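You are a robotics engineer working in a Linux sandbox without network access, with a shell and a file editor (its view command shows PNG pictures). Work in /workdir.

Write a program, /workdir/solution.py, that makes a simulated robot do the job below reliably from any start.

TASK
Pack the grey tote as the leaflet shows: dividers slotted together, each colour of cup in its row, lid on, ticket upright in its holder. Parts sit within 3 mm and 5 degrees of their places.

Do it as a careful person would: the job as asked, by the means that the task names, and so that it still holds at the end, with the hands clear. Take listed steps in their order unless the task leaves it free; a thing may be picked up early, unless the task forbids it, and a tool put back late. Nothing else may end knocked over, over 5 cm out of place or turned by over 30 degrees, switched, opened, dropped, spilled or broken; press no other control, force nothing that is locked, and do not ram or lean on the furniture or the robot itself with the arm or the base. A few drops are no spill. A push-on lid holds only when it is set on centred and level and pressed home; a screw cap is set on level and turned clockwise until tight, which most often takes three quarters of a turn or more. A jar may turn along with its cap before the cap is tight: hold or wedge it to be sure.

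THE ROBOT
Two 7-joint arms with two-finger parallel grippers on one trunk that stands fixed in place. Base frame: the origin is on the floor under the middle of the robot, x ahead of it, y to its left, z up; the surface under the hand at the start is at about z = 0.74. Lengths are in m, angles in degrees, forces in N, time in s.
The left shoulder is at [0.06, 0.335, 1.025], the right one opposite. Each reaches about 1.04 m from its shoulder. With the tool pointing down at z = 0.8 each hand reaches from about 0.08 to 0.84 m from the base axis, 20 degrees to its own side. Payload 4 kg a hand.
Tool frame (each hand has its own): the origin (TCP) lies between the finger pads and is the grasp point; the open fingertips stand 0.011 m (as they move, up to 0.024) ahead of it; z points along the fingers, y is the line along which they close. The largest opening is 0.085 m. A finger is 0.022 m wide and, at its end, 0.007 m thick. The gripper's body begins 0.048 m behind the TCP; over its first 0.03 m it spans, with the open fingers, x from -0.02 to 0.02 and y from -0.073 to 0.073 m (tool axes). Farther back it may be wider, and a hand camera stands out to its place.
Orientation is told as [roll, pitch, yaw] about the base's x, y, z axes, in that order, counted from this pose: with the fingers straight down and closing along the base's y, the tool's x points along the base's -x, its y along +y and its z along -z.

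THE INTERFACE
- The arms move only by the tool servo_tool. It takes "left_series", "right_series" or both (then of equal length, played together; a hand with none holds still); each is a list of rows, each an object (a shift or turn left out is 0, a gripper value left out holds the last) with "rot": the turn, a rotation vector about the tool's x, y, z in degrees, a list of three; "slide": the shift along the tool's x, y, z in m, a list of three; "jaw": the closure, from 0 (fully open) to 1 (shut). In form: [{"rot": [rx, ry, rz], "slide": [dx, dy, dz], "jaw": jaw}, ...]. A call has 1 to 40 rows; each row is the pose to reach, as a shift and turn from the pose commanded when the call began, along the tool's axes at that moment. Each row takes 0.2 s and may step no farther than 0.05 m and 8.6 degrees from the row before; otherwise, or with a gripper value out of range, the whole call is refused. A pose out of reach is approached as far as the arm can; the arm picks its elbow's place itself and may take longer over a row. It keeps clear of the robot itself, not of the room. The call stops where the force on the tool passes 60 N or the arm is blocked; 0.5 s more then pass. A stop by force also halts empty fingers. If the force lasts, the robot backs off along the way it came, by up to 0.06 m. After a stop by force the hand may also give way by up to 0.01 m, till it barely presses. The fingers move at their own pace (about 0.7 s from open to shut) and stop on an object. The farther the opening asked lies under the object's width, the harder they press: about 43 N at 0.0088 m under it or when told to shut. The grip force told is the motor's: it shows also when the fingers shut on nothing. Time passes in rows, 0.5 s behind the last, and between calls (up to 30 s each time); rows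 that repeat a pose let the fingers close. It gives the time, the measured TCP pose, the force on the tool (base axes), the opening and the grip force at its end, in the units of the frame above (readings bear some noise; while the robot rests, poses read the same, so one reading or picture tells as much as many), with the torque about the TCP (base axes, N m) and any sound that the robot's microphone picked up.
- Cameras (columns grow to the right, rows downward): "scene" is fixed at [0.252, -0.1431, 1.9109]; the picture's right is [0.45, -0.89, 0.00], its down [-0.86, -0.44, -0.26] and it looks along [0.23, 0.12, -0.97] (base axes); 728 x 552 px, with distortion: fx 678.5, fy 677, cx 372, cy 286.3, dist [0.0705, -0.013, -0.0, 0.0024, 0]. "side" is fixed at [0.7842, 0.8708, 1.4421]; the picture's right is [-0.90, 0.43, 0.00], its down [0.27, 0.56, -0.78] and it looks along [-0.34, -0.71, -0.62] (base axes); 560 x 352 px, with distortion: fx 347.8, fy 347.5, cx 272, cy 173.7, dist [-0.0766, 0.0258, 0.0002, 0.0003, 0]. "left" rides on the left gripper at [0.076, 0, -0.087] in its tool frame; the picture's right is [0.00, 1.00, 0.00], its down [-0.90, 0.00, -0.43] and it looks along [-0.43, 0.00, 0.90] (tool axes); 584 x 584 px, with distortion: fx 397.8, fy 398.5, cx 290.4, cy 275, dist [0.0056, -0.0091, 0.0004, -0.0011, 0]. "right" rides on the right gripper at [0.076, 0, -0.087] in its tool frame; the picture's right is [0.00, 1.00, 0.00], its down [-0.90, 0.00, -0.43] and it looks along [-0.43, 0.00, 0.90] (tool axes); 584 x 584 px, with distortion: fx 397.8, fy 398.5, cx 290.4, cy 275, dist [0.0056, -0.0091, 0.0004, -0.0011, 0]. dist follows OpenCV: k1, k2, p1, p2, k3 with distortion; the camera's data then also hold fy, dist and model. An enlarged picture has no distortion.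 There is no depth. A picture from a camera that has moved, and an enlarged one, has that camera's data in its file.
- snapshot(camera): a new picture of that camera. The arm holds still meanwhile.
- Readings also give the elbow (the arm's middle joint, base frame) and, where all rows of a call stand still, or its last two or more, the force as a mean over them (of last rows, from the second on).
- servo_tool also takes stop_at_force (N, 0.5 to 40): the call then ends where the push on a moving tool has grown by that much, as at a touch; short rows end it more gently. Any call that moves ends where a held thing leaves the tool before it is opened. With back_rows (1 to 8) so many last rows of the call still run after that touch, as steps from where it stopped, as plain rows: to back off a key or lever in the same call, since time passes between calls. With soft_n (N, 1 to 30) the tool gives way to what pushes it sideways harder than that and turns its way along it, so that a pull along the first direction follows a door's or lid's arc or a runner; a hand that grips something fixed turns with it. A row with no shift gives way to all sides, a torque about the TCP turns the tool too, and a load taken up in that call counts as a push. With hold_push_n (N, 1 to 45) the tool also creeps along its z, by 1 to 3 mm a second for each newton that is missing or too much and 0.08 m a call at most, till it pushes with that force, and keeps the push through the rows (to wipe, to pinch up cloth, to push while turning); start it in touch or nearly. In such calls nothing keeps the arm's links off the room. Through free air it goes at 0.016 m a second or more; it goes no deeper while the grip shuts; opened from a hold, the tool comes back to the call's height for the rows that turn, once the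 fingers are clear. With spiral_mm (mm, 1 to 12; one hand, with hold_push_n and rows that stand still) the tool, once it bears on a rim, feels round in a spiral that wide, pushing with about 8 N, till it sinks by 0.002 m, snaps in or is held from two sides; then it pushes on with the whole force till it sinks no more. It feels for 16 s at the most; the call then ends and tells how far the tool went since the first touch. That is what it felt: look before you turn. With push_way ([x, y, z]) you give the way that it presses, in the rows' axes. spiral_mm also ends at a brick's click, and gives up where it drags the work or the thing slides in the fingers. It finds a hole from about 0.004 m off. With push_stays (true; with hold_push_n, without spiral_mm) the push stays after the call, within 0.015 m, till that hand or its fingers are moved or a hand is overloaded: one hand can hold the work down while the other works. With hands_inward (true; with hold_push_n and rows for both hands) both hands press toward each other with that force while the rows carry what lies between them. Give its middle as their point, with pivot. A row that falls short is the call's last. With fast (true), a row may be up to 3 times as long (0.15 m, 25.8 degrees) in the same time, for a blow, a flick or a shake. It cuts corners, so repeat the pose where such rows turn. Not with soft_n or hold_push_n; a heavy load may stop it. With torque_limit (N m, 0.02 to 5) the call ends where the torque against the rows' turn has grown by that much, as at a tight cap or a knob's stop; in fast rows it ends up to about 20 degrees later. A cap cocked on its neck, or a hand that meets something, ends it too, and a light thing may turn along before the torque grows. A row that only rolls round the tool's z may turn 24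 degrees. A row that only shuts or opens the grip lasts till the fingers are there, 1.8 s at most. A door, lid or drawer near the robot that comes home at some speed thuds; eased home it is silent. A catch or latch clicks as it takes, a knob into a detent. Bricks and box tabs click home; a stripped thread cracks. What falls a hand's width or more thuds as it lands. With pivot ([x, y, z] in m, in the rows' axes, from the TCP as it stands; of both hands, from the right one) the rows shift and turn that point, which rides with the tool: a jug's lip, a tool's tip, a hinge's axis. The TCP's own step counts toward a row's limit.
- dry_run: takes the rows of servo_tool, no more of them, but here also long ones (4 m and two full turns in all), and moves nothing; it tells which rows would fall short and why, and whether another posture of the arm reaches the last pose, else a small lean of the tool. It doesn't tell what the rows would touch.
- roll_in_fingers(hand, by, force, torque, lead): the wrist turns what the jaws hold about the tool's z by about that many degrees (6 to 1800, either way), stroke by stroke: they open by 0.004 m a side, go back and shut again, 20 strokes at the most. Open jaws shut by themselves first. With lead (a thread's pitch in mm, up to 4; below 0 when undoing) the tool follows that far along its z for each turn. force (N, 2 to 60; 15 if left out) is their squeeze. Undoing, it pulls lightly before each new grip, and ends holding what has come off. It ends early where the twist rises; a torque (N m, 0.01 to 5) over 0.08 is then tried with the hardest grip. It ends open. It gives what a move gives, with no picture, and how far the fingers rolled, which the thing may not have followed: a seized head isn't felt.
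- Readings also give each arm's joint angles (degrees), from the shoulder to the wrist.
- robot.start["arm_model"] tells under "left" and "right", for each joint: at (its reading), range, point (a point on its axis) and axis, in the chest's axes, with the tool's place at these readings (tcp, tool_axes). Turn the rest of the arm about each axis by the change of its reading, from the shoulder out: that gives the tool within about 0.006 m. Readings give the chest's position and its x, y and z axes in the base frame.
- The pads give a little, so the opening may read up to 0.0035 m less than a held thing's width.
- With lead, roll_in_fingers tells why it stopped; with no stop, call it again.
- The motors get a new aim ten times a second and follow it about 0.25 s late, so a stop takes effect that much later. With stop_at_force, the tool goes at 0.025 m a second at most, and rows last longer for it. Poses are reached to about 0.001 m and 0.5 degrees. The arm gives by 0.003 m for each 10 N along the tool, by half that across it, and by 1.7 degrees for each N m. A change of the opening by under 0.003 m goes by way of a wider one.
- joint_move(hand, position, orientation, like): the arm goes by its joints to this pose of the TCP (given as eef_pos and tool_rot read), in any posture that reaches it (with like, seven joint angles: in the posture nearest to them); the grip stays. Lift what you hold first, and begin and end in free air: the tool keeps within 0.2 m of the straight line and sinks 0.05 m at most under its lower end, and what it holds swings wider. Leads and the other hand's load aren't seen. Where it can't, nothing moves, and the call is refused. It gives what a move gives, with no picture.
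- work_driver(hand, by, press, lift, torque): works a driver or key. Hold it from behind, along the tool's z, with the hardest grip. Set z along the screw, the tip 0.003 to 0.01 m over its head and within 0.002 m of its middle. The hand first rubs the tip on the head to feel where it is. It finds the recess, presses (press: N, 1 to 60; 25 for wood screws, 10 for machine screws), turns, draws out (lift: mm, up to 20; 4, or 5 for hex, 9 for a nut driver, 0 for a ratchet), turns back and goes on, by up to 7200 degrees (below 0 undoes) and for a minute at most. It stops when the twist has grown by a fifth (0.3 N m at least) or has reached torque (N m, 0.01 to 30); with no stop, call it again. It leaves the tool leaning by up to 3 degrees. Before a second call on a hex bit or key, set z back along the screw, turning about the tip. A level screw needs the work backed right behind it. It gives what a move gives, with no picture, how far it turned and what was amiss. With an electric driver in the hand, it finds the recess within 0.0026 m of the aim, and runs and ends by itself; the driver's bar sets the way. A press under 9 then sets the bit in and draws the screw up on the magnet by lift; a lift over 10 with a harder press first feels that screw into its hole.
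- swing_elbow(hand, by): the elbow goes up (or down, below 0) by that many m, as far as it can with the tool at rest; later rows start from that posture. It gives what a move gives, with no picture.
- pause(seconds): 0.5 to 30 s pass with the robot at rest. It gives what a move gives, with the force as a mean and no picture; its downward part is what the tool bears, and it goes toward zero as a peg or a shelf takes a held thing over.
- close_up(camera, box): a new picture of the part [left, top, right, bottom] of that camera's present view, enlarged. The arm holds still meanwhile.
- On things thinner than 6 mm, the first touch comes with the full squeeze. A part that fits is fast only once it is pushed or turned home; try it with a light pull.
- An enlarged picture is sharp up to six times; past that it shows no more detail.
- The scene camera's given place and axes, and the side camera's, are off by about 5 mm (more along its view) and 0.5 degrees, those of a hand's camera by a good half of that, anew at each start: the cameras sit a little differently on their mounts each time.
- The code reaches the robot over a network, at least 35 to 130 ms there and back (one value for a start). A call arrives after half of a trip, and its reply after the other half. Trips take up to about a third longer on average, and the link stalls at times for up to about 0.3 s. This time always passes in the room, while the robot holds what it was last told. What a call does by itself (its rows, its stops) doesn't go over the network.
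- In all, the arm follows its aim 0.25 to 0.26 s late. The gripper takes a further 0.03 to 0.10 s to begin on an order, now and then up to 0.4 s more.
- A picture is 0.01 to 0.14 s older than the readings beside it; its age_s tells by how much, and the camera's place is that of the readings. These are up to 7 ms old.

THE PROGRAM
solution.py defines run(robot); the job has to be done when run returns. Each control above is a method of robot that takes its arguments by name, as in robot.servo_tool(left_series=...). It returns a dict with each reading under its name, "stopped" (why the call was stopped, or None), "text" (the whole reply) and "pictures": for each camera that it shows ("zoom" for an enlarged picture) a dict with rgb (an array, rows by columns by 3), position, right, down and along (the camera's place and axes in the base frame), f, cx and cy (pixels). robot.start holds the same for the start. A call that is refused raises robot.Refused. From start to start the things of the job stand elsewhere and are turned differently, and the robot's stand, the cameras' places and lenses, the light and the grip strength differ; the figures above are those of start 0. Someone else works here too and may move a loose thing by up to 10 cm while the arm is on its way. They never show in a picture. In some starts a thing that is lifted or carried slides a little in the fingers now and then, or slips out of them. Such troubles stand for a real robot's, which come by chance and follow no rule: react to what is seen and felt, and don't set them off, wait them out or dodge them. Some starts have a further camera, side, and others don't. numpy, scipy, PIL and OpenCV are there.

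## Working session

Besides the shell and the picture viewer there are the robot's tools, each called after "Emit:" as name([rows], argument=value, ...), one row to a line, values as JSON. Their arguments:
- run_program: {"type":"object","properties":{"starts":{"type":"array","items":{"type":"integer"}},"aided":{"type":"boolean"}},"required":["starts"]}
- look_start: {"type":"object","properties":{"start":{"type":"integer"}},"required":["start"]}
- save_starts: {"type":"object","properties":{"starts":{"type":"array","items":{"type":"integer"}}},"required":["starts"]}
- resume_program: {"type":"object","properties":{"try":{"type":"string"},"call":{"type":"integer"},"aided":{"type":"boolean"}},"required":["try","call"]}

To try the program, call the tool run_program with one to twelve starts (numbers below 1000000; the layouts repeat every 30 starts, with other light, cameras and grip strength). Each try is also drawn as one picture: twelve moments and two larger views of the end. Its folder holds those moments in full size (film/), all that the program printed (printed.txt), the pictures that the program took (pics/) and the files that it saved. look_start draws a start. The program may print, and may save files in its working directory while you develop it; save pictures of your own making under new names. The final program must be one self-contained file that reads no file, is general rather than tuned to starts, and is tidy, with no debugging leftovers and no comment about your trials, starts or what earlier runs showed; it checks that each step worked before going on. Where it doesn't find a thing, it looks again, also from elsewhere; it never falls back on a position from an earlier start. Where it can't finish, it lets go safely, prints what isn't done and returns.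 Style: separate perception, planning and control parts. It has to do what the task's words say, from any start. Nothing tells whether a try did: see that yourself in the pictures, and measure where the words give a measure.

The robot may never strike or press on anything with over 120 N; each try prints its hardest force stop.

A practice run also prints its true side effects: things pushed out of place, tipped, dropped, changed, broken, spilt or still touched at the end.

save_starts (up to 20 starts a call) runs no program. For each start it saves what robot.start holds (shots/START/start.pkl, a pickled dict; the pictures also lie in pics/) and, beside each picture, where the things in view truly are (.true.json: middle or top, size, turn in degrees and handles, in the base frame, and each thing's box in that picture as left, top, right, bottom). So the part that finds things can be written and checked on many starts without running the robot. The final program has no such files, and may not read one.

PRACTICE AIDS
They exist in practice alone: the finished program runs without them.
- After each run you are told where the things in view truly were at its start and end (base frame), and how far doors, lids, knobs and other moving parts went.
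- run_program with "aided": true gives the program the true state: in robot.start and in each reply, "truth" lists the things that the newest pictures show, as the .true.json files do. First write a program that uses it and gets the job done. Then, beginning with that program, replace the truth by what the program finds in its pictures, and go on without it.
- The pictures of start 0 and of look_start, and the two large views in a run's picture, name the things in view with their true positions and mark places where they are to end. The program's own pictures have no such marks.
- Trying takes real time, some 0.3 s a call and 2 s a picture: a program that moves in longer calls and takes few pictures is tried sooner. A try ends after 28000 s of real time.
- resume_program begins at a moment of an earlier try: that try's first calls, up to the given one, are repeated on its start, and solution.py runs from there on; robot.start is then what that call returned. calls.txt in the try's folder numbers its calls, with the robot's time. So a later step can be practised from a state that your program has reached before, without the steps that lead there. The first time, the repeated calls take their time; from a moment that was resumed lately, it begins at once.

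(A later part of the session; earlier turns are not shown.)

View /workdir/v/a.png

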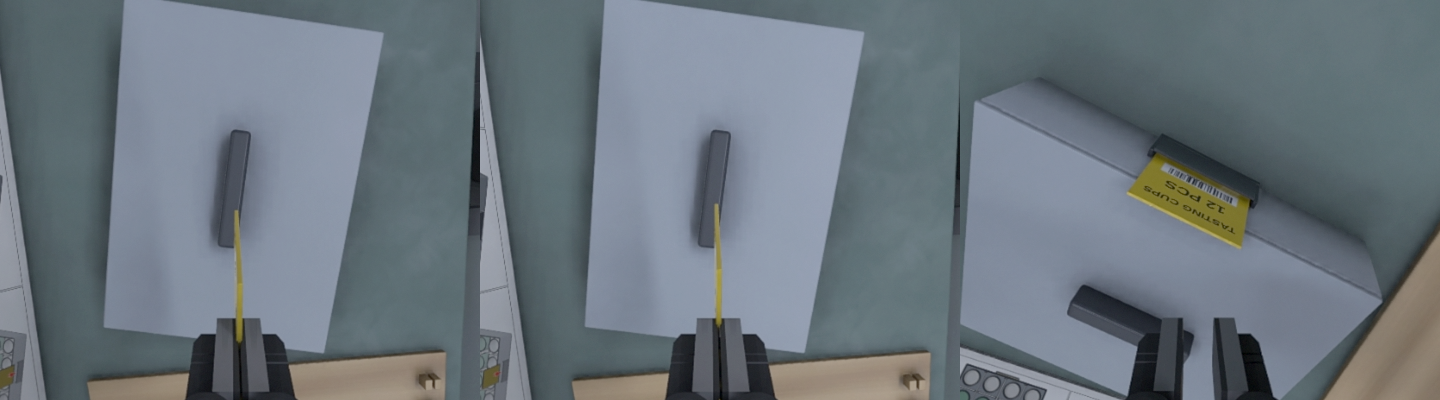

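Emit:
run_program(starts=[312,313,314,315,316,317,318,319,320,321,322,323])

```text
start 312: the program ran to its end; ended at 1139 s after 706 calls; force stops 0; side effects: none; picture: runs/038_start312/film.png
truly, at the start (base frame, m): grey tote middle [0.577, 0.201, 0.769], turned 1.0 degrees; long divider middle [0.479, 0.514, 0.766], turned -94.0 degrees; long divider middle [0.506, 0.512, 0.766], turned -94.0 degrees; short divider middle [0.403, 0.558, 0.766], turned -94.0 degrees; short divider middle [0.429, 0.556, 0.766], turned -94.0 degrees; short divider middle [0.453, 0.516, 0.766], turned -94.0 degrees; white tasting cup middle [0.89, -0.253, 0.763], turned -39.0 degrees; white tasting cup middle [0.441, -0.391, 0.763], turned -26.0 degrees; white tasting cup middle [0.561, 0.012, 0.763], turned -49.0 degrees; white tasting cup middle [0.631, -0.025, 0.761], turned -178.0 degrees; green tasting cup middle [0.723, -0.352, 0.763], turned -62.0 degrees; green tasting cup middle [0.821, -0.162, 0.763], turned 130.0 degrees; green tasting cup middle [0.62, -0.199, 0.771], turned 74.0 degrees; green tasting cup middle [0.698, -0.026, 0.763], turned -93.0 degrees; blue tasting cup middle [0.499, -0.146, 0.771], turned 44.0 degrees; blue tasting cup middle [0.561, -0.297, 0.771], turned -135.0 degrees
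truly, at the end (base frame, m): grey tote middle [0.58, 0.193, 0.769], turned 1.0 degrees; long divider middle [0.579, 0.225, 0.762], turned -179.0 degrees; long divider middle [0.58, 0.167, 0.762], turned -179.0 degrees; short divider middle [0.579, 0.196, 0.762], turned 91.0 degrees; short divider middle [0.521, 0.195, 0.762], turned 91.0 degrees; short divider middle [0.638, 0.197, 0.762], turned 91.0 degrees; white tasting cup middle [0.609, 0.139, 0.767], turned -37.0 degrees; white tasting cup middle [0.551, 0.138, 0.767], turned 86.0 degrees; white tasting cup middle [0.493, 0.136, 0.767], turned -25.0 degrees; white tasting cup middle [0.668, 0.139, 0.767], turned 41.0 degrees; green tasting cup middle [0.491, 0.194, 0.767], turned 29.0 degrees; green tasting cup middle [0.667, 0.198, 0.767], turned 143.0 degrees; green tasting cup middle [0.55, 0.196, 0.767], turned -151.0 degrees; green tasting cup middle [0.609, 0.196, 0.767], turned -159.0 degrees; blue tasting cup middle [0.609, 0.255, 0.767], turned 134.0 degrees; blue tasting cup middle [0.492, 0.253, 0.767], turned 4.0 degrees
The tote is packed.

start 313: the program ran to its end; ended at 1134 s after 706 calls; force stops 0; side effects: none; picture: runs/038_start313/film.png
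truly, at the start (base frame, m): grey tote middle [0.701, -0.011, 0.769], turned -72.0 degrees; long divider middle [0.575, 0.3, 0.766], turned -89.0 degrees; long divider middle [0.602, 0.301, 0.766], turned -89.0 degrees; short divider middle [0.495, 0.337, 0.766], turned -89.0 degrees; short divider middle [0.522, 0.337, 0.766], turned -89.0 degrees; short divider middle [0.549, 0.3, 0.766], turned -89.0 degrees; white tasting cup middle [0.465, -0.351, 0.761], turned 93.0 degrees; white tasting cup middle [0.886, -0.38, 0.761], turned 91.0 degrees; white tasting cup middle [0.618, -0.203, 0.763], turned -176.0 degrees; white tasting cup middle [0.826, -0.495, 0.763], turned -14.0 degrees; green tasting cup middle [0.799, -0.205, 0.763], turned -135.0 degrees; green tasting cup middle [0.676, -0.503, 0.763], turned 156.0 degrees; green tasting cup middle [0.516, -0.139, 0.763], turned 47.0 degrees; green tasting cup middle [0.798, -0.304, 0.771], turned -101.0 degrees; blue tasting cup middle [0.65, -0.36, 0.771], turned -12.0 degrees; blue tasting cup middle [0.639, -0.426, 0.771], turned -178.0 degrees
truly, at the end (base frame, m): grey tote middle [0.705, -0.012, 0.769], turned -72.0 degrees; long divider middle [0.736, -0.002, 0.762], turned -72.0 degrees; long divider middle [0.681, -0.02, 0.762], turned -72.0 degrees; short divider middle [0.708, -0.011, 0.762], turned 18.0 degrees; short divider middle [0.69, 0.044, 0.762], turned 18.0 degrees; short divider middle [0.726, -0.066, 0.762], turned 18.0 degrees; white tasting cup middle [0.661, -0.056, 0.767], turned 14.0 degrees; white tasting cup middle [0.68, -0.111, 0.767], turned 0.0 degrees; white tasting cup middle [0.626, 0.054, 0.767], turned -68.0 degrees; white tasting cup middle [0.643, -0.002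, 0.767], turned 102.0 degrees; green tasting cup middle [0.736, -0.094, 0.767], turned -145.0 degrees; green tasting cup middle [0.717, -0.038, 0.767], turned -96.0 degrees; green tasting cup middle [0.698, 0.017, 0.767], turned 110.0 degrees; green tasting cup middle [0.681, 0.073, 0.767], turned 4.0 degrees; blue tasting cup middle [0.755, 0.036, 0.767], turned 78.0 degrees; blue tasting cup middle [0.772, -0.019, 0.767], turned -100.0 degrees
The tote is packed.

start 314: the program ran to its end; ended at 971 s after 610 calls; force stops 0; side effects: none; picture: runs/038_start314/film.png
truly, at the start (base frame, m): grey tote middle [0.657, -0.055, 0.769], turned -72.0 degrees; long divider middle [0.569, 0.258, 0.766], turned -90.0 degrees; long divider middle [0.595, 0.258, 0.766], turned -90.0 degrees; short divider middle [0.489, 0.296, 0.766], turned -90.0 degrees; short divider middle [0.516, 0.295, 0.766], turned -90.0 degrees; short divider middle [0.542, 0.258, 0.766], turned -90.0 degrees; white tasting cup middle [0.59, -0.327, 0.771], turned 89.0 degrees; white tasting cup middle [0.584, -0.239, 0.763], turned 105.0 degrees; white tasting cup middle [0.678, -0.597, 0.763], turned -173.0 degrees; white tasting cup middle [0.875, -0.481, 0.761], turned -80.0 degrees; green tasting cup middle [0.49, -0.096, 0.763], turned 83.0 degrees; green tasting cup middle [0.757, -0.251, 0.763], turned -14.0 degrees; green tasting cup middle [0.68, -0.3, 0.771], turned 156.0 degrees; green tasting cup middle [0.495, -0.253, 0.763], turned 60.0 degrees; blue tasting cup middle [0.615, -0.482, 0.771], turned -20.0 degrees; blue tasting cup middle [0.603, -0.57, 0.763], turned 81.0 degrees
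truly, at the end (base frame, m): grey tote middle [0.659, -0.059, 0.769], turned -72.0 degrees; long divider middle [0.69, -0.049, 0.762], turned -72.0 degrees; long divider middle [0.634, -0.067, 0.762], turned -72.0 degrees; short divider middle [0.662, -0.059, 0.762], turned 18.0 degrees; short divider middle [0.644, -0.004, 0.762], turned 18.0 degrees; short divider middle [0.68, -0.113, 0.762], turned -162.0 degrees; white tasting cup middle [0.615, -0.104, 0.767], turned 152.0 degrees; white tasting cup middle [0.597, -0.049, 0.767], turned 165.0 degrees; white tasting cup middle [0.579, 0.006, 0.767], turned 47.0 degrees; white tasting cup middle [0.633, -0.16, 0.767], turned 178.0 degrees; green tasting cup middle [0.653, -0.031, 0.767], turned -123.0 degrees; green tasting cup middle [0.688, -0.141, 0.767], turned -19.0 degrees; green tasting cup middle [0.634, 0.025, 0.767], turned -33.0 degrees; green tasting cup middle [0.671, -0.086, 0.767], turned -124.0 degrees; blue tasting cup middle [0.746, -0.124, 0.767], turned 33.0 degrees; blue tasting cup middle [0.726, -0.068, 0.767], turned 22.0 degrees
The tote is packed.

start 315: the program ran to its end; ended at 1110 s after 706 calls; force stops 0; side effects: none; picture: runs/038_start315/film.png
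truly, at the start (base frame, m): grey tote middle [0.535, -0.017, 0.769], turned 93.0 degrees; long divider middle [0.476, 0.322, 0.766], turned -90.0 degrees; long divider middle [0.502, 0.322, 0.766], turned -90.0 degrees; short divider middle [0.396, 0.36, 0.766], turned -90.0 degrees; short divider middle [0.423, 0.36, 0.766], turned -90.0 degrees; short divider middle [0.449, 0.322, 0.766], turned -90.0 degrees; white tasting cup middle [0.455, -0.195, 0.763], turned 130.0 degrees; white tasting cup middle [0.592, -0.446, 0.771], turned 12.0 degrees; white tasting cup middle [0.381, -0.102, 0.763], turned 16.0 degrees; white tasting cup middle [0.687, -0.528, 0.761], turned -177.0 degrees; green tasting cup middle [0.494, -0.515, 0.763], turned 40.0 degrees; green tasting cup middle [0.781, -0.361, 0.763], turned -144.0 degrees; green tasting cup middle [0.454, -0.312, 0.771], turned -100.0 degrees; green tasting cup middle [0.673, -0.235, 0.771], turned 84.0 degrees; blue tasting cup middle [0.506, -0.379, 0.771], turned 0.0 degrees; blue tasting cup middle [0.664, -0.352, 0.771], turned 12.0 degrees
truly, at the end (base frame, m): grey tote middle [0.54, -0.021, 0.769], turned 93.0 degrees; long divider middle [0.508, -0.023, 0.762], turned -87.0 degrees; long divider middle [0.566, -0.02, 0.762], turned -87.0 degrees; short divider middle [0.537, -0.022, 0.762], turned -177.0 degrees; short divider middle [0.54, -0.079, 0.762], turned -177.0 degrees; short divider middle [0.533, 0.037, 0.762], turned 3.0 degrees; white tasting cup middle [0.594, 0.011, 0.767], turned -23.0 degrees; white tasting cup middle [0.6, -0.105, 0.767], turned 42.0 degrees; white tasting cup middle [0.596, -0.049, 0.767], turned 172.0 degrees; white tasting cup middle [0.59, 0.069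, 0.767], turned -18.0 degrees; green tasting cup middle [0.541, -0.109, 0.767], turned -137.0 degrees; green tasting cup middle [0.536, 0.008, 0.767], turned 171.0 degrees; green tasting cup middle [0.532, 0.067, 0.767], turned -123.0 degrees; green tasting cup middle [0.539, -0.051, 0.767], turned 109.0 degrees; blue tasting cup middle [0.483, -0.112, 0.767], turned 70.0 degrees; blue tasting cup middle [0.474, 0.062, 0.767], turned 106.0 degrees
a blue cup: the blue cup is no longer where it was
a green cup: the fingers met something on their way to the green cup
the lid: the lid slipped in the fingers
The tote is packed.

start 316: the program ran to its end; ended at 1605 s after 1005 calls; force stops 0; side effects: none; picture: runs/038_start316/film.png
truly, at the start (base frame, m): grey tote middle [0.561, 0.095, 0.769], turned -153.0 degrees; long divider middle [0.483, 0.411, 0.766], turned -90.0 degrees; long divider middle [0.51, 0.412, 0.766], turned -90.0 degrees; short divider middle [0.404, 0.449, 0.766], turned -90.0 degrees; short divider middle [0.43, 0.449, 0.766], turned -90.0 degrees; short divider middle [0.457, 0.411, 0.766], turned -90.0 degrees; white tasting cup middle [0.61, -0.102, 0.763], turned 12.0 degrees; white tasting cup middle [0.608, -0.209, 0.771], turned -64.0 degrees; white tasting cup middle [0.418, -0.324, 0.771], turned 85.0 degrees; white tasting cup middle [0.647, -0.327, 0.771], turned -29.0 degrees; green tasting cup middle [0.544, -0.352, 0.771], turned -105.0 degrees; green tasting cup middle [0.781, -0.19, 0.763], turned -44.0 degrees; green tasting cup middle [0.795, -0.332, 0.763], turned -72.0 degrees; green tasting cup middle [0.558, -0.431, 0.763], turned -58.0 degrees; blue tasting cup middle [0.432,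 -0.436, 0.761], turned 19.0 degrees; blue tasting cup middle [0.511, -0.087, 0.763], turned -12.0 degrees
truly, at the end (base frame, m): grey tote middle [0.567, 0.099, 0.769], turned -152.0 degrees; long divider middle [0.582, 0.07, 0.762], turned -152.0 degrees; long divider middle [0.555, 0.121, 0.762], turned -152.0 degrees; short divider middle [0.568, 0.096, 0.762], turned 118.0 degrees; short divider middle [0.62, 0.123, 0.762], turned 118.0 degrees; short divider middle [0.518, 0.069, 0.762], turned 118.0 degrees; white tasting cup middle [0.619, 0.189, 0.767], turned 175.0 degrees; white tasting cup middle [0.516, 0.134, 0.767], turned 47.0 degrees; white tasting cup middle [0.465, 0.108, 0.767], turned -180.0 degrees; white tasting cup middle [0.567, 0.162, 0.767], turned 106.0 degrees; green tasting cup middle [0.647, 0.138, 0.767], turned -32.0 degrees; green tasting cup middle [0.492, 0.056, 0.767], turned 22.0 degrees; blue tasting cup middle [0.674, 0.085, 0.767], turned 79.0 degrees; blue tasting cup middle [0.57, 0.03, 0.767], turned 127.0 degrees; blue tasting cup middle [0.621, 0.058, 0.767], turned -156.0 degrees; tote lid middle [0.569, 0.097, 0.807], turned -152.0 degrees
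a long divider: the long divider slipped in the fingers
a long divider: the long divider is not in its place
a short divider: the short divider slipped in the fingers
a short divider: the short divider slipped in the fingers
a blue cup: no arm can bring a blue cup to its place
a blue cup: no arm can bring a blue cup to its place
The tote is packed.

start 317: the program ran to its end; ended at 1157 s after 645 calls; force stops 0; side effects: tote green broken; picture: runs/038_start317/film.png
truly, at the start (base frame, m): grey tote middle [0.573, 0.054, 0.769], turned 62.0 degrees; long divider middle [0.492, 0.406, 0.766], turned -89.0 degrees; long divider middle [0.518, 0.406, 0.766], turned -89.0 degrees; short divider middle [0.412, 0.443, 0.766], turned -89.0 degrees; short divider middle [0.438, 0.443, 0.766], turned -89.0 degrees; short divider middle [0.465, 0.406, 0.766], turned -89.0 degrees; white tasting cup middle [0.409, -0.308, 0.771], turned 159.0 degrees; white tasting cup middle [0.587, -0.447, 0.763], turned -24.0 degrees; white tasting cup middle [0.613, -0.238, 0.771], turned 165.0 degrees; white tasting cup middle [0.663, -0.496, 0.763], turned -7.0 degrees; green tasting cup middle [0.356, -0.23, 0.761], turned 88.0 degrees; green tasting cup middle [0.514, -0.323, 0.771], turned -99.0 degrees; green tasting cup middle [0.845, -0.278, 0.763], turned 101.0 degrees; green tasting cup middle [0.598, -0.334, 0.771], turned -24.0 degrees; blue tasting cup middle [0.436, -0.384, 0.771], turned -90.0 degrees; blue tasting cup middle [0.43, -0.474, 0.763], turned 115.0 degrees
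truly, at the end (base frame, m): grey tote middle [0.578, 0.052, 0.769], turned 62.0 degrees; long divider middle [0.549, 0.067, 0.762], turned 62.0 degrees; long divider middle [0.601, 0.039, 0.762], turned 62.0 degrees; short divider middle [0.602, 0.104, 0.762], turned 152.0 degrees; short divider middle [0.575, 0.053, 0.762], turned 152.0 degrees; short divider middle [0.547, 0.002, 0.762], turned 152.0 degrees; white tasting cup middle [0.409, -0.308, 0.771], turned 159.0 degrees; white tasting cup middle [0.587, -0.447, 0.763], turned -24.0 degrees; white tasting cup middle [0.613, -0.238, 0.771], turned 165.0 degrees; white tasting cup middle [0.663, -0.496, 0.763], turned -7.0 degrees; green tasting cup middle [-8.181, 11.446, -60.012], turned 150.0 degrees; green tasting cup middle [0.562, 0.028, 0.767], turned -82.0 degrees; green tasting cup middle [0.589, 0.08, 0.767], turned 86.0 degrees; green tasting cup middle [0.533, -0.024, 0.767], turned 81.0 degrees; blue tasting cup middle [0.509, 0.057, 0.767], turned -95.0 degrees; blue tasting cup middle [0.537, 0.105, 0.767], turned 132.0 degrees
a green cup: the green cup slipped in the fingers
a green cup: no green cup is in sight
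a green cup: no green cup is in sight
a green cup: no green cup is in sight
a green cup: no green cup is in sight
a green cup: no green cup is in sight
a green cup: no green cup is in sight
a green cup: no green cup is in sight
Not done: a green cup, a white cup, a white cup, a white cup, a white cup, the check of the cups, the lid, the ticket

start 318: the program ran to its end; ended at 1153 s after 681 calls; force stops 0; side effects: none; picture: runs/038_start318/film.png
truly, at the start (base frame, m): grey tote middle [0.606, 0.039, 0.769], turned 82.0 degrees; long divider middle [0.512, 0.354, 0.766], turned -88.0 degrees; long divider middle [0.539, 0.355, 0.766], turned -88.0 degrees; short divider middle [0.432, 0.389, 0.766], turned -88.0 degrees; short divider middle [0.458, 0.39, 0.766], turned -88.0 degrees; short divider middle [0.486, 0.353, 0.766], turned -88.0 degrees; white tasting cup middle [0.754, -0.354, 0.771], turned -174.0 degrees; white tasting cup middle [0.534, -0.253, 0.771], turned 74.0 degrees; white tasting cup middle [0.64, -0.138, 0.763], turned -92.0 degrees; white tasting cup middle [0.769, -0.447, 0.763], turned -19.0 degrees; green tasting cup middle [0.448, 0.016, 0.763], turned 99.0 degrees; green tasting cup middle [0.608, -0.23, 0.771], turned -154.0 degrees; green tasting cup middle [0.593, -0.476, 0.763], turned 9.0 degrees; green tasting cup middle [0.757, -0.242, 0.771], turned 104.0 degrees; blue tasting cup middle [0.648, -0.299, 0.771], turned -94.0 degrees; blue tasting cup middle [0.682, -0.486, 0.761], turned -160.0 degrees
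truly, at the end (base frame, m): grey tote middle [0.61, 0.033, 0.769], turned 82.0 degrees; long divider middle [0.578, 0.038, 0.762], turned 82.0 degrees; long divider middle [0.635, 0.03, 0.762], turned 82.0 degrees; short divider middle [0.606, 0.034, 0.762], turned 172.0 degrees; short divider middle [0.598, -0.024, 0.762], turned 172.0 degrees; short divider middle [0.615, 0.091, 0.762], turned 172.0 degrees; white tasting cup middle [0.661, -0.004, 0.767], turned -161.0 degrees; white tasting cup middle [0.668, 0.054, 0.767], turned 160.0 degrees; white tasting cup middle [0.677, 0.113, 0.767], turned -144.0 degrees; white tasting cup middle [0.652, -0.061, 0.767], turned -27.0 degrees; green tasting cup middle [0.602, 0.005, 0.767], turned 136.0 degrees; green tasting cup middle [0.609, 0.062, 0.767], turned 154.0 degrees; green tasting cup middle [0.594, -0.053, 0.767], turned -179.0 degrees; green tasting cup middle [0.618, 0.119, 0.767], turned -176.0 degrees; blue tasting cup middle [0.536, -0.044, 0.767], turned -35.0 degrees; blue tasting cup middle [0.56, 0.13, 0.767], turned -142.0 degrees
a white cup: the white cup is no longer where it was
The tote is packed.

start 319: the program ran to its end; ended at 960 s after 555 calls; force stops 0; side effects: none; picture: runs/038_start319/film.png
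truly, at the start (base frame, m): grey tote middle [0.653, 0.096, 0.769], turned -91.0 degrees; long divider middle [0.627, 0.424, 0.766], turned -86.0 degrees; long divider middle [0.653, 0.425, 0.766], turned -86.0 degrees; short divider middle [0.545, 0.456, 0.766], turned -86.0 degrees; short divider middle [0.571, 0.457, 0.766], turned -86.0 degrees; short divider middle [0.6, 0.422, 0.766], turned -86.0 degrees; white tasting cup middle [0.674, -0.43, 0.763], turned 141.0 degrees; white tasting cup middle [0.556, -0.242, 0.771], turned -169.0 degrees; white tasting cup middle [0.775, -0.409, 0.763], turned 175.0 degrees; white tasting cup middle [0.852, -0.16, 0.771], turned -59.0 degrees; green tasting cup middle [0.654, -0.248, 0.771], turned -87.0 degrees; green tasting cup middle [0.742, -0.315, 0.771], turned -113.0 degrees; green tasting cup middle [0.727, -0.081, 0.763], turned -33.0 degrees; green tasting cup middle [0.658, -0.347, 0.771], turned -6.0 degrees; blue tasting cup middle [1.003, -0.343, 0.763], turned 91.0 degrees; blue tasting cup middle [0.57, -0.072, 0.763], turned 87.0 degrees
truly, at the end (base frame, m): grey tote middle [0.652, 0.097, 0.769], turned -91.0 degrees; long divider middle [0.684, 0.096, 0.762], turned 89.0 degrees; long divider middle [0.626, 0.097, 0.762], turned 89.0 degrees; short divider middle [0.655, 0.097, 0.762], turned 179.0 degrees; short divider middle [0.656, 0.155, 0.762], turned 179.0 degrees; short divider middle [0.654, 0.039, 0.762], turned 179.0 degrees; white tasting cup middle [0.597, 0.069, 0.767], turned -130.0 degrees; white tasting cup middle [0.597, 0.127, 0.767], turned -53.0 degrees; white tasting cup middle [0.596, 0.009, 0.767], turned -128.0 degrees; green tasting cup middle [0.653, 0.009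, 0.767], turned 69.0 degrees; green tasting cup middle [0.655, 0.068, 0.767], turned -49.0 degrees; green tasting cup middle [0.655, 0.186, 0.767], turned -47.0 degrees; blue tasting cup middle [0.713, 0.009, 0.767], turned 75.0 degrees; blue tasting cup middle [0.715, 0.185, 0.767], turned -53.0 degrees; blue tasting cup middle [0.714, 0.068, 0.767], turned 43.0 degrees; tote lid middle [0.655, 0.098, 0.807], turned 89.0 degrees
The tote is packed.

start 320: the program ran to its end; ended at 1102 s after 633 calls; force stops 0; side effects: none; picture: runs/038_start320/film.png
truly, at the start (base frame, m): grey tote middle [0.527, 0.06, 0.769], turned 172.0 degrees; long divider middle [0.509, 0.414, 0.766], turned -91.0 degrees; long divider middle [0.535, 0.413, 0.766], turned -91.0 degrees; short divider middle [0.429, 0.452, 0.766], turned -91.0 degrees; short divider middle [0.456, 0.452, 0.766], turned -91.0 degrees; short divider middle [0.482, 0.414, 0.766], turned -91.0 degrees; white tasting cup middle [0.383, -0.438, 0.763], turned 15.0 degrees; white tasting cup middle [0.521, -0.208, 0.771], turned 106.0 degrees; white tasting cup middle [0.449, -0.099, 0.763], turned 75.0 degrees; white tasting cup middle [0.503, -0.486, 0.763], turned 117.0 degrees; green tasting cup middle [0.356, -0.211, 0.761], turned 76.0 degrees; green tasting cup middle [0.696, -0.097, 0.763], turned -4.0 degrees; green tasting cup middle [0.893, -0.32, 0.763], turned 179.0 degrees; green tasting cup middle [0.701, 0.032, 0.763], turned 82.0 degrees; blue tasting cup middle [0.686, -0.477, 0.761], turned -3.0 degrees; blue tasting cup middle [0.613, -0.293, 0.771], turned -31.0 degrees
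truly, at the end (base frame, m): grey tote middle [0.526, 0.056, 0.769], turned 172.0 degrees; long divider middle [0.521, 0.024, 0.762], turned 172.0 degrees; long divider middle [0.529, 0.081, 0.762], turned 172.0 degrees; short divider middle [0.525, 0.053, 0.762], turned 82.0 degrees; short divider middle [0.583, 0.044, 0.762], turned 82.0 degrees; short divider middle [0.468, 0.061, 0.762], turned 81.0 degrees; white tasting cup middle [0.504, 0.114, 0.767], turned 112.0 degrees; white tasting cup middle [0.562, 0.106, 0.767], turned -116.0 degrees; green tasting cup middle [0.438, 0.066, 0.767], turned 7.0 degrees; green tasting cup middle [0.497, 0.056, 0.767], turned 36.0 degrees; green tasting cup middle [0.553, 0.048, 0.767], turned 142.0 degrees; blue tasting cup middle [0.488, -0.002, 0.767], turned -35.0 degrees; blue tasting cup middle [0.603, -0.018, 0.767], turned -19.0 degrees; blue tasting cup middle [0.545, -0.01, 0.767], turned -170.0 degrees; blue tasting cup middle [0.431, 0.008, 0.767], turned -166.0 degrees; tote lid middle [0.526, 0.051, 0.807], turned 172.0 degrees
The tote is packed.

start 321: the program ran to its end; ended at 881 s after 549 calls; force stops 0; side effects: none; picture: runs/038_start321/film.png
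truly, at the start (base frame, m): grey tote middle [0.541, -0.006, 0.769], turned -134.0 degrees; long divider middle [0.519, 0.325, 0.766], turned -86.0 degrees; long divider middle [0.546, 0.327, 0.766], turned -86.0 degrees; short divider middle [0.437, 0.356, 0.766], turned -86.0 degrees; short divider middle [0.464, 0.358, 0.766], turned -86.0 degrees; short divider middle [0.493, 0.323, 0.766], turned -86.0 degrees; white tasting cup middle [0.424, -0.301, 0.763], turned -125.0 degrees; white tasting cup middle [0.516, -0.463, 0.763], turned 137.0 degrees; white tasting cup middle [0.908, -0.365, 0.763], turned 126.0 degrees; white tasting cup middle [0.628, -0.369, 0.771], turned -117.0 degrees; green tasting cup middle [0.472, -0.194, 0.771], turned -1.0 degrees; green tasting cup middle [0.642, -0.282, 0.771], turned -171.0 degrees; green tasting cup middle [0.64, -0.473, 0.763], turned 15.0 degrees; green tasting cup middle [0.508, -0.259, 0.771], turned -179.0 degrees; blue tasting cup middle [0.43, -0.414, 0.763], turned -15.0 degrees; blue tasting cup middle [0.737, -0.221, 0.771], turned 107.0 degrees
truly, at the end (base frame, m): grey tote middle [0.538, -0.008, 0.769], turned -134.0 degrees; long divider middle [0.562, -0.03, 0.762], turned 46.0 degrees; long divider middle [0.52, 0.01, 0.762], turned 46.0 degrees; short divider middle [0.541, -0.01, 0.762], turned -44.0 degrees; short divider middle [0.581, 0.032, 0.762], turned -44.0 degrees; short divider middle [0.5, -0.051, 0.762], turned -44.0 degrees; white tasting cup middle [0.519, 0.052, 0.767], turned 110.0 degrees; white tasting cup middle [0.439, -0.032, 0.767], turned -166.0 degrees; white tasting cup middle [0.56, 0.094, 0.767], turned 36.0 degrees; green tasting cup middle [0.48, -0.073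, 0.767], turned 89.0 degrees; green tasting cup middle [0.601, 0.053, 0.767], turned -59.0 degrees; green tasting cup middle [0.52, -0.031, 0.767], turned 151.0 degrees; blue tasting cup middle [0.642, 0.013, 0.767], turned 176.0 degrees; blue tasting cup middle [0.562, -0.072, 0.767], turned -93.0 degrees; blue tasting cup middle [0.521, -0.114, 0.767], turned 0.0 degrees; tote lid middle [0.541, -0.011, 0.807], turned 46.0 degrees
The tote is packed.

start 322: the program ran to its end; ended at 1115 s after 676 calls; force stops 0; side effects: none; picture: runs/038_start322/film.png
truly, at the start (base frame, m): grey tote middle [0.574, 0.024, 0.769], turned -112.0 degrees; long divider middle [0.509, 0.397, 0.766], turned -90.0 degrees; long divider middle [0.536, 0.397, 0.766], turned -90.0 degrees; short divider middle [0.429, 0.433, 0.766], turned -90.0 degrees; short divider middle [0.456, 0.434, 0.766], turned -90.0 degrees; short divider middle [0.483, 0.396, 0.766], turned -90.0 degrees; white tasting cup middle [0.357, -0.381, 0.761], turned -84.0 degrees; white tasting cup middle [0.476, -0.393, 0.771], turned 175.0 degrees; white tasting cup middle [0.506, -0.183, 0.771], turned -85.0 degrees; white tasting cup middle [0.635, -0.46, 0.763], turned 91.0 degrees; green tasting cup middle [0.372, -0.223, 0.763], turned -159.0 degrees; green tasting cup middle [0.548, -0.311, 0.771], turned -8.0 degrees; green tasting cup middle [0.613, -0.222, 0.771], turned -177.0 degrees; green tasting cup middle [0.707, -0.203, 0.771], turned -98.0 degrees; blue tasting cup middle [0.51, -0.479, 0.763], turned 125.0 degrees; blue tasting cup middle [0.377, -0.304, 0.763], turned 176.0 degrees
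truly, at the end (base frame, m): grey tote middle [0.575, 0.024, 0.769], turned -113.0 degrees; long divider middle [0.605, 0.011, 0.762], turned 67.0 degrees; long divider middle [0.551, 0.033, 0.762], turned 67.0 degrees; short divider middle [0.578, 0.022, 0.762], turned 157.0 degrees; short divider middle [0.6, 0.076, 0.762], turned 158.0 degrees; short divider middle [0.556, -0.032, 0.762], turned 158.0 degrees; white tasting cup middle [0.491, -0.037, 0.767], turned -119.0 degrees; white tasting cup middle [0.534, 0.071, 0.767], turned -140.0 degrees; white tasting cup middle [0.556, 0.125, 0.767], turned -63.0 degrees; white tasting cup middle [0.512, 0.018, 0.767], turned -66.0 degrees; green tasting cup middle [0.544, -0.059, 0.767], turned -114.0 degrees; green tasting cup middle [0.589, 0.05, 0.767], turned 127.0 degrees; green tasting cup middle [0.567, -0.005, 0.767], turned -38.0 degrees; green tasting cup middle [0.611, 0.103, 0.767], turned 36.0 degrees; blue tasting cup middle [0.642, 0.026, 0.767], turned 169.0 degrees; blue tasting cup middle [0.62, -0.028, 0.767], turned -71.0 degrees
a green cup: the green cup is no longer where it was
The tote is packed.

start 323: the program ran to its end; ended at 1029 s after 625 calls; force stops 0; side effects: none; picture: runs/038_start323/film.png
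truly, at the start (base frame, m): grey tote middle [0.602, 0.136, 0.769], turned -1.0 degrees; long divider middle [0.461, 0.41, 0.766], turned -90.0 degrees; long divider middle [0.488, 0.411, 0.766], turned -90.0 degrees; short divider middle [0.382, 0.448, 0.766], turned -90.0 degrees; short divider middle [0.408, 0.448, 0.766], turned -90.0 degrees; short divider middle [0.435, 0.41, 0.766], turned -90.0 degrees; white tasting cup middle [0.379, -0.29, 0.763], turned 26.0 degrees; white tasting cup middle [0.711, -0.438, 0.763], turned -93.0 degrees; white tasting cup middle [0.702, -0.026, 0.763], turned 116.0 degrees; white tasting cup middle [0.713, -0.367, 0.771], turned 5.0 degrees; green tasting cup middle [0.61, -0.177, 0.771], turned -82.0 degrees; green tasting cup middle [0.454, -0.343, 0.771], turned 109.0 degrees; green tasting cup middle [0.459, -0.257, 0.771], turned 24.0 degrees; green tasting cup middle [0.55, -0.103, 0.763], turned -175.0 degrees; blue tasting cup middle [0.534, -0.312, 0.771], turned -97.0 degrees; blue tasting cup middle [0.435, -0.063, 0.763], turned 0.0 degrees
truly, at the end (base frame, m): grey tote middle [0.603, 0.142, 0.769], turned -1.0 degrees; long divider middle [0.603, 0.175, 0.762], turned 179.0 degrees; long divider middle [0.602, 0.117, 0.762], turned 179.0 degrees; short divider middle [0.603, 0.145, 0.762], turned 89.0 degrees; short divider middle [0.544, 0.146, 0.762], turned 89.0 degrees; short divider middle [0.661, 0.145, 0.762], turned 89.0 degrees; white tasting cup middle [0.689, 0.087, 0.767], turned -78.0 degrees; white tasting cup middle [0.63, 0.087, 0.767], turned 51.0 degrees; white tasting cup middle [0.514, 0.089, 0.767], turned 8.0 degrees; green tasting cup middle [0.575, 0.145, 0.767], turned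 54.0 degrees; green tasting cup middle [0.691, 0.145, 0.767], turned -104.0 degrees; green tasting cup middle [0.632, 0.147, 0.767], turned -1.0 degrees; green tasting cup middle [0.515, 0.148, 0.767], turned -153.0 degrees; blue tasting cup middle [0.633, 0.204, 0.767], turned 17.0 degrees; blue tasting cup middle [0.517, 0.206, 0.767], turned 44.0 degrees; blue tasting cup middle [0.691, 0.203, 0.767], turned -41.0 degrees
a blue cup: the blue cup is no longer where it was
The tote is packed.
```

```bash
cd /workdir; cp -r src src_038; ls; ls runs | tail -15; cat > dev/truth038.txt <<'EOF'
312 T580,193,1 L579,225 L580,167 S579,196 S521,195 S638,197 w609,139 w551,138 w493,136 w668,139 g491,194 g667,198 g550,196 g609,196 b609,255 b492,253
313 T705,-12,-72 L736,-2 L681,-20 S708,-11 S690,44 S726,-66 w661,-56 w680,-111 w626,54 w643,-2 g736,-94 g717,-38 g698,17 g681,73 b755,36 b772,-19
314 T659,-59,-72 L690,-49 L634,-67 S662,-59 S644,-4 S680,-113 w615,-104 w597,-49 w579,6 w633,-160 g653,-31 g688,-141 g634,25 g671,-86 b746,-124 b726,-68
315 T540,-21,93 L508,-23 L566,-20 S537,-22 S540,-79 S533,37 w594,11 w600,-105 w596,-49 w590,69 g541,-109 g536,8 g532,67 g539,-51 b483,-112 b474,62
316 T567,99,-152 L582,70 L555,121 S568,96 S620,123 S518,69 w619,189 w516,134 w465,108 w567,162 g647,138 g492,56 b674,85 b570,30 b621,58 D569,97
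318 T610,33,82 L578,38 L635,30 S606,34 S598,-24 S615,91 w661,-4 w668,54 w677,113 w652,-61 g602,5 g609,62 g594,-53 g618,119 b536,-44 b560,130
319 T652,97,-91 L684,96 L626,97 S655,97 S656,155 S654,39 w597,69 w597,127 w596,9 g653,9 g655,68 g655,186 b713,9 b715,185 b714,68 D655,98
320 T526,56,172 L521,24 L529,81 S525,53 S583,44 S468,61 w504,114 w562,106 g438,66 g497,56 g553,48 b488,-2 b603,-18 b545,-10 b431,8 D526,51
321 T538,-8,-134 L562,-30 L520,10 S541,-10 S581,32 S500,-51 w519,52 w439,-32 w560,94 g480,-73 g601,53 g520,-31 b642,13 b562,-72 b521,-114 D541,-11
322 T575,24,-113 L605,11 L551,33 S578,22 S600,76 S556,-32 w491,-37 w534,71 w556,125 w512,18 g544,-59 g589,50 g567,-5 g611,103 b642,26 b620,-28
323 T603,142,-1 L603,175 L602,117 S603,145 S544,146 S661,145 w689,87 w630,87 w514,89 g575,145 g691,145 g632,147 g515,148 b633,204 b517,206 b691,203
EOF
cat dev/endcheck.py; python3 dev/endcheck.py dev/truth038.txt
```

```text
dev
log.txt
pics
runs
shots
solution.py
src
src_016
src_021
src_023
src_024
src_026
src_027b
src_030
src_031
src_034
src_038
start0
v
035_start302
036_start302
037_start302
038_start312
038_start313
038_start314
038_start315
038_start316
038_start317
038_start318
038_start319
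038_start320
038_start321
038_start322
038_start323
import sys,numpy as np
PL={'L':[(0,29),(0,-29)],'S':[(x,0) for x in(-58,0,58)],'D':[(0,0)],'K':[(0,-90.4)],'T':[(0,-3.5)]}
for c,y in (('b',58),('g',0),('w',-58)): PL[c]=[(x,y) for x in(-87,-29,29,87)]
def R(a): return np.array([[np.cos(a),-np.sin(a)],[np.sin(a),np.cos(a)]])
allc=[]
for ln in open(sys.argv[1]):
    s,*it=ln.split(); it=[(i[0],np.array(i[1:].split(','),float)) for i in it]
    a0=np.radians(it[0][1][2]); best=None
    # tote pose within its rounding, chosen by the dividers only
    for da in np.radians(np.linspace(-.5,.5,11)):
      for dx in (-.5,-.25,0,.25,.5):
        for dy in (-.5,-.25,0,.25,.5):
            a=a0+da; o=it[0][1][:2]+(dx,dy)+R(a)@(0,3.5)
            e=[(k,min(np.linalg.norm((p[:2]-o)@R(a)-q) for q in PL[k])) for k,p in it[1:]]
            c=sum(d*d for k,d in e if k in 'LS')
            if best is None or c<best[0]: best=c,e
    e=best[1]; cups=[d for k,d in e if k in 'bgw']; allc+=cups
    print(s,'div max %.1f'%max(d for k,d in e if k in 'LS'),'cups',np.round(sorted(cups)[::-1][:4],1),[(k,round(d,1)) for k,d in e if k in 'DK'])
print('cups mean %.2f max %.2f'%(np.mean(allc),max(allc)))
312 div max 0.6 cups [1.7 1.5 0.8 0.8] []
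313 div max 0.5 cups [1.6 1.5 1.2 1.1] []
314 div max 0.7 cups [2.  1.4 1.2 1.2] []
315 div max 0.7 cups [2.  1.6 1.  1. ] []
316 div max 0.7 cups [2.  1.6 1.4 1.3] [('D', np.float64(1.2))]
318 div max 0.4 cups [2.3 1.7 1.7 1.5] []
319 div max 0.3 cups [2.8 2.4 2.  1.8] [('D', np.float64(1.3))]
320 div max 0.5 cups [1.5 1.3 1.1 1. ] [('D', np.float64(1.7))]
321 div max 0.7 cups [1.5 1.3 1.1 0.9] [('D', np.float64(1.1))]
322 div max 0.6 cups [1.7 1.5 1.4 1.3] []
323 div max 0.7 cups [1.9 1.8 1.7 1.7] []
cups mean 1.05 max 2.78
```

```bash
cd /workdir/dev; cat endsheet.py; python3 endsheet.py 038; ls -la v/a.png; ls ../runs/038_start317; cat ../runs/038_start317/printed.txt | head -80
```

```text
from t_plain import *
run=sys.argv[1]; ims=[]
for d in sorted(glob.glob(f'/workdir/runs/{run}_start*')):
    s=d.split('start')[-1]; fs,T=pics(run,s)
    # the ticket view that shows more of the holder side, i.e. more yellow
    best=max(fs[-2:],key=lambda f:yellowness(loadpic(f)['rgb'].astype(np.float32)).sum())
    im=cv2.imread(best)[:400,60:540]; im=np.clip(255*(im/255.)**.7,0,255).astype(np.uint8); cv2.putText(im,s,(5,25),0,.9,(0,255,255),2); ims.append(im)
sheet(ims,4,0.72)
calls.txt
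film
film.png
pics
printed.txt
solution.py
a green cup: the green cup slipped in the fingers
a green cup: no green cup is in sight
a green cup: no green cup is in sight
a green cup: no green cup is in sight
a green cup: no green cup is in sight
a green cup: no green cup is in sight
a green cup: no green cup is in sight
a green cup: no green cup is in sight
Not done: a green cup, a white cup, a white cup, a white cup, a white cup, the check of the cups, the lid, the ticketls: cannot access 'v/a.png': No such file or directory
```

```bash
cd /workdir; ls -la v/a.png; wc -l runs/038_start317/calls.txt; ls runs/038_start317/pics | wc -l; ls runs/038_start317/film
```

```text
-rw-r--r-- 1 agent agent 1211613 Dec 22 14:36 v/a.png
645 runs/038_start317/calls.txt
296
00_0s.png
01_42s.png
02_86s.png
03_134s.png
04_192s.png
05_271s.png
06_391s.png
07_544s.png
08_748s.png
09_881s.png
10_1030s.png
11_1157s.png
```

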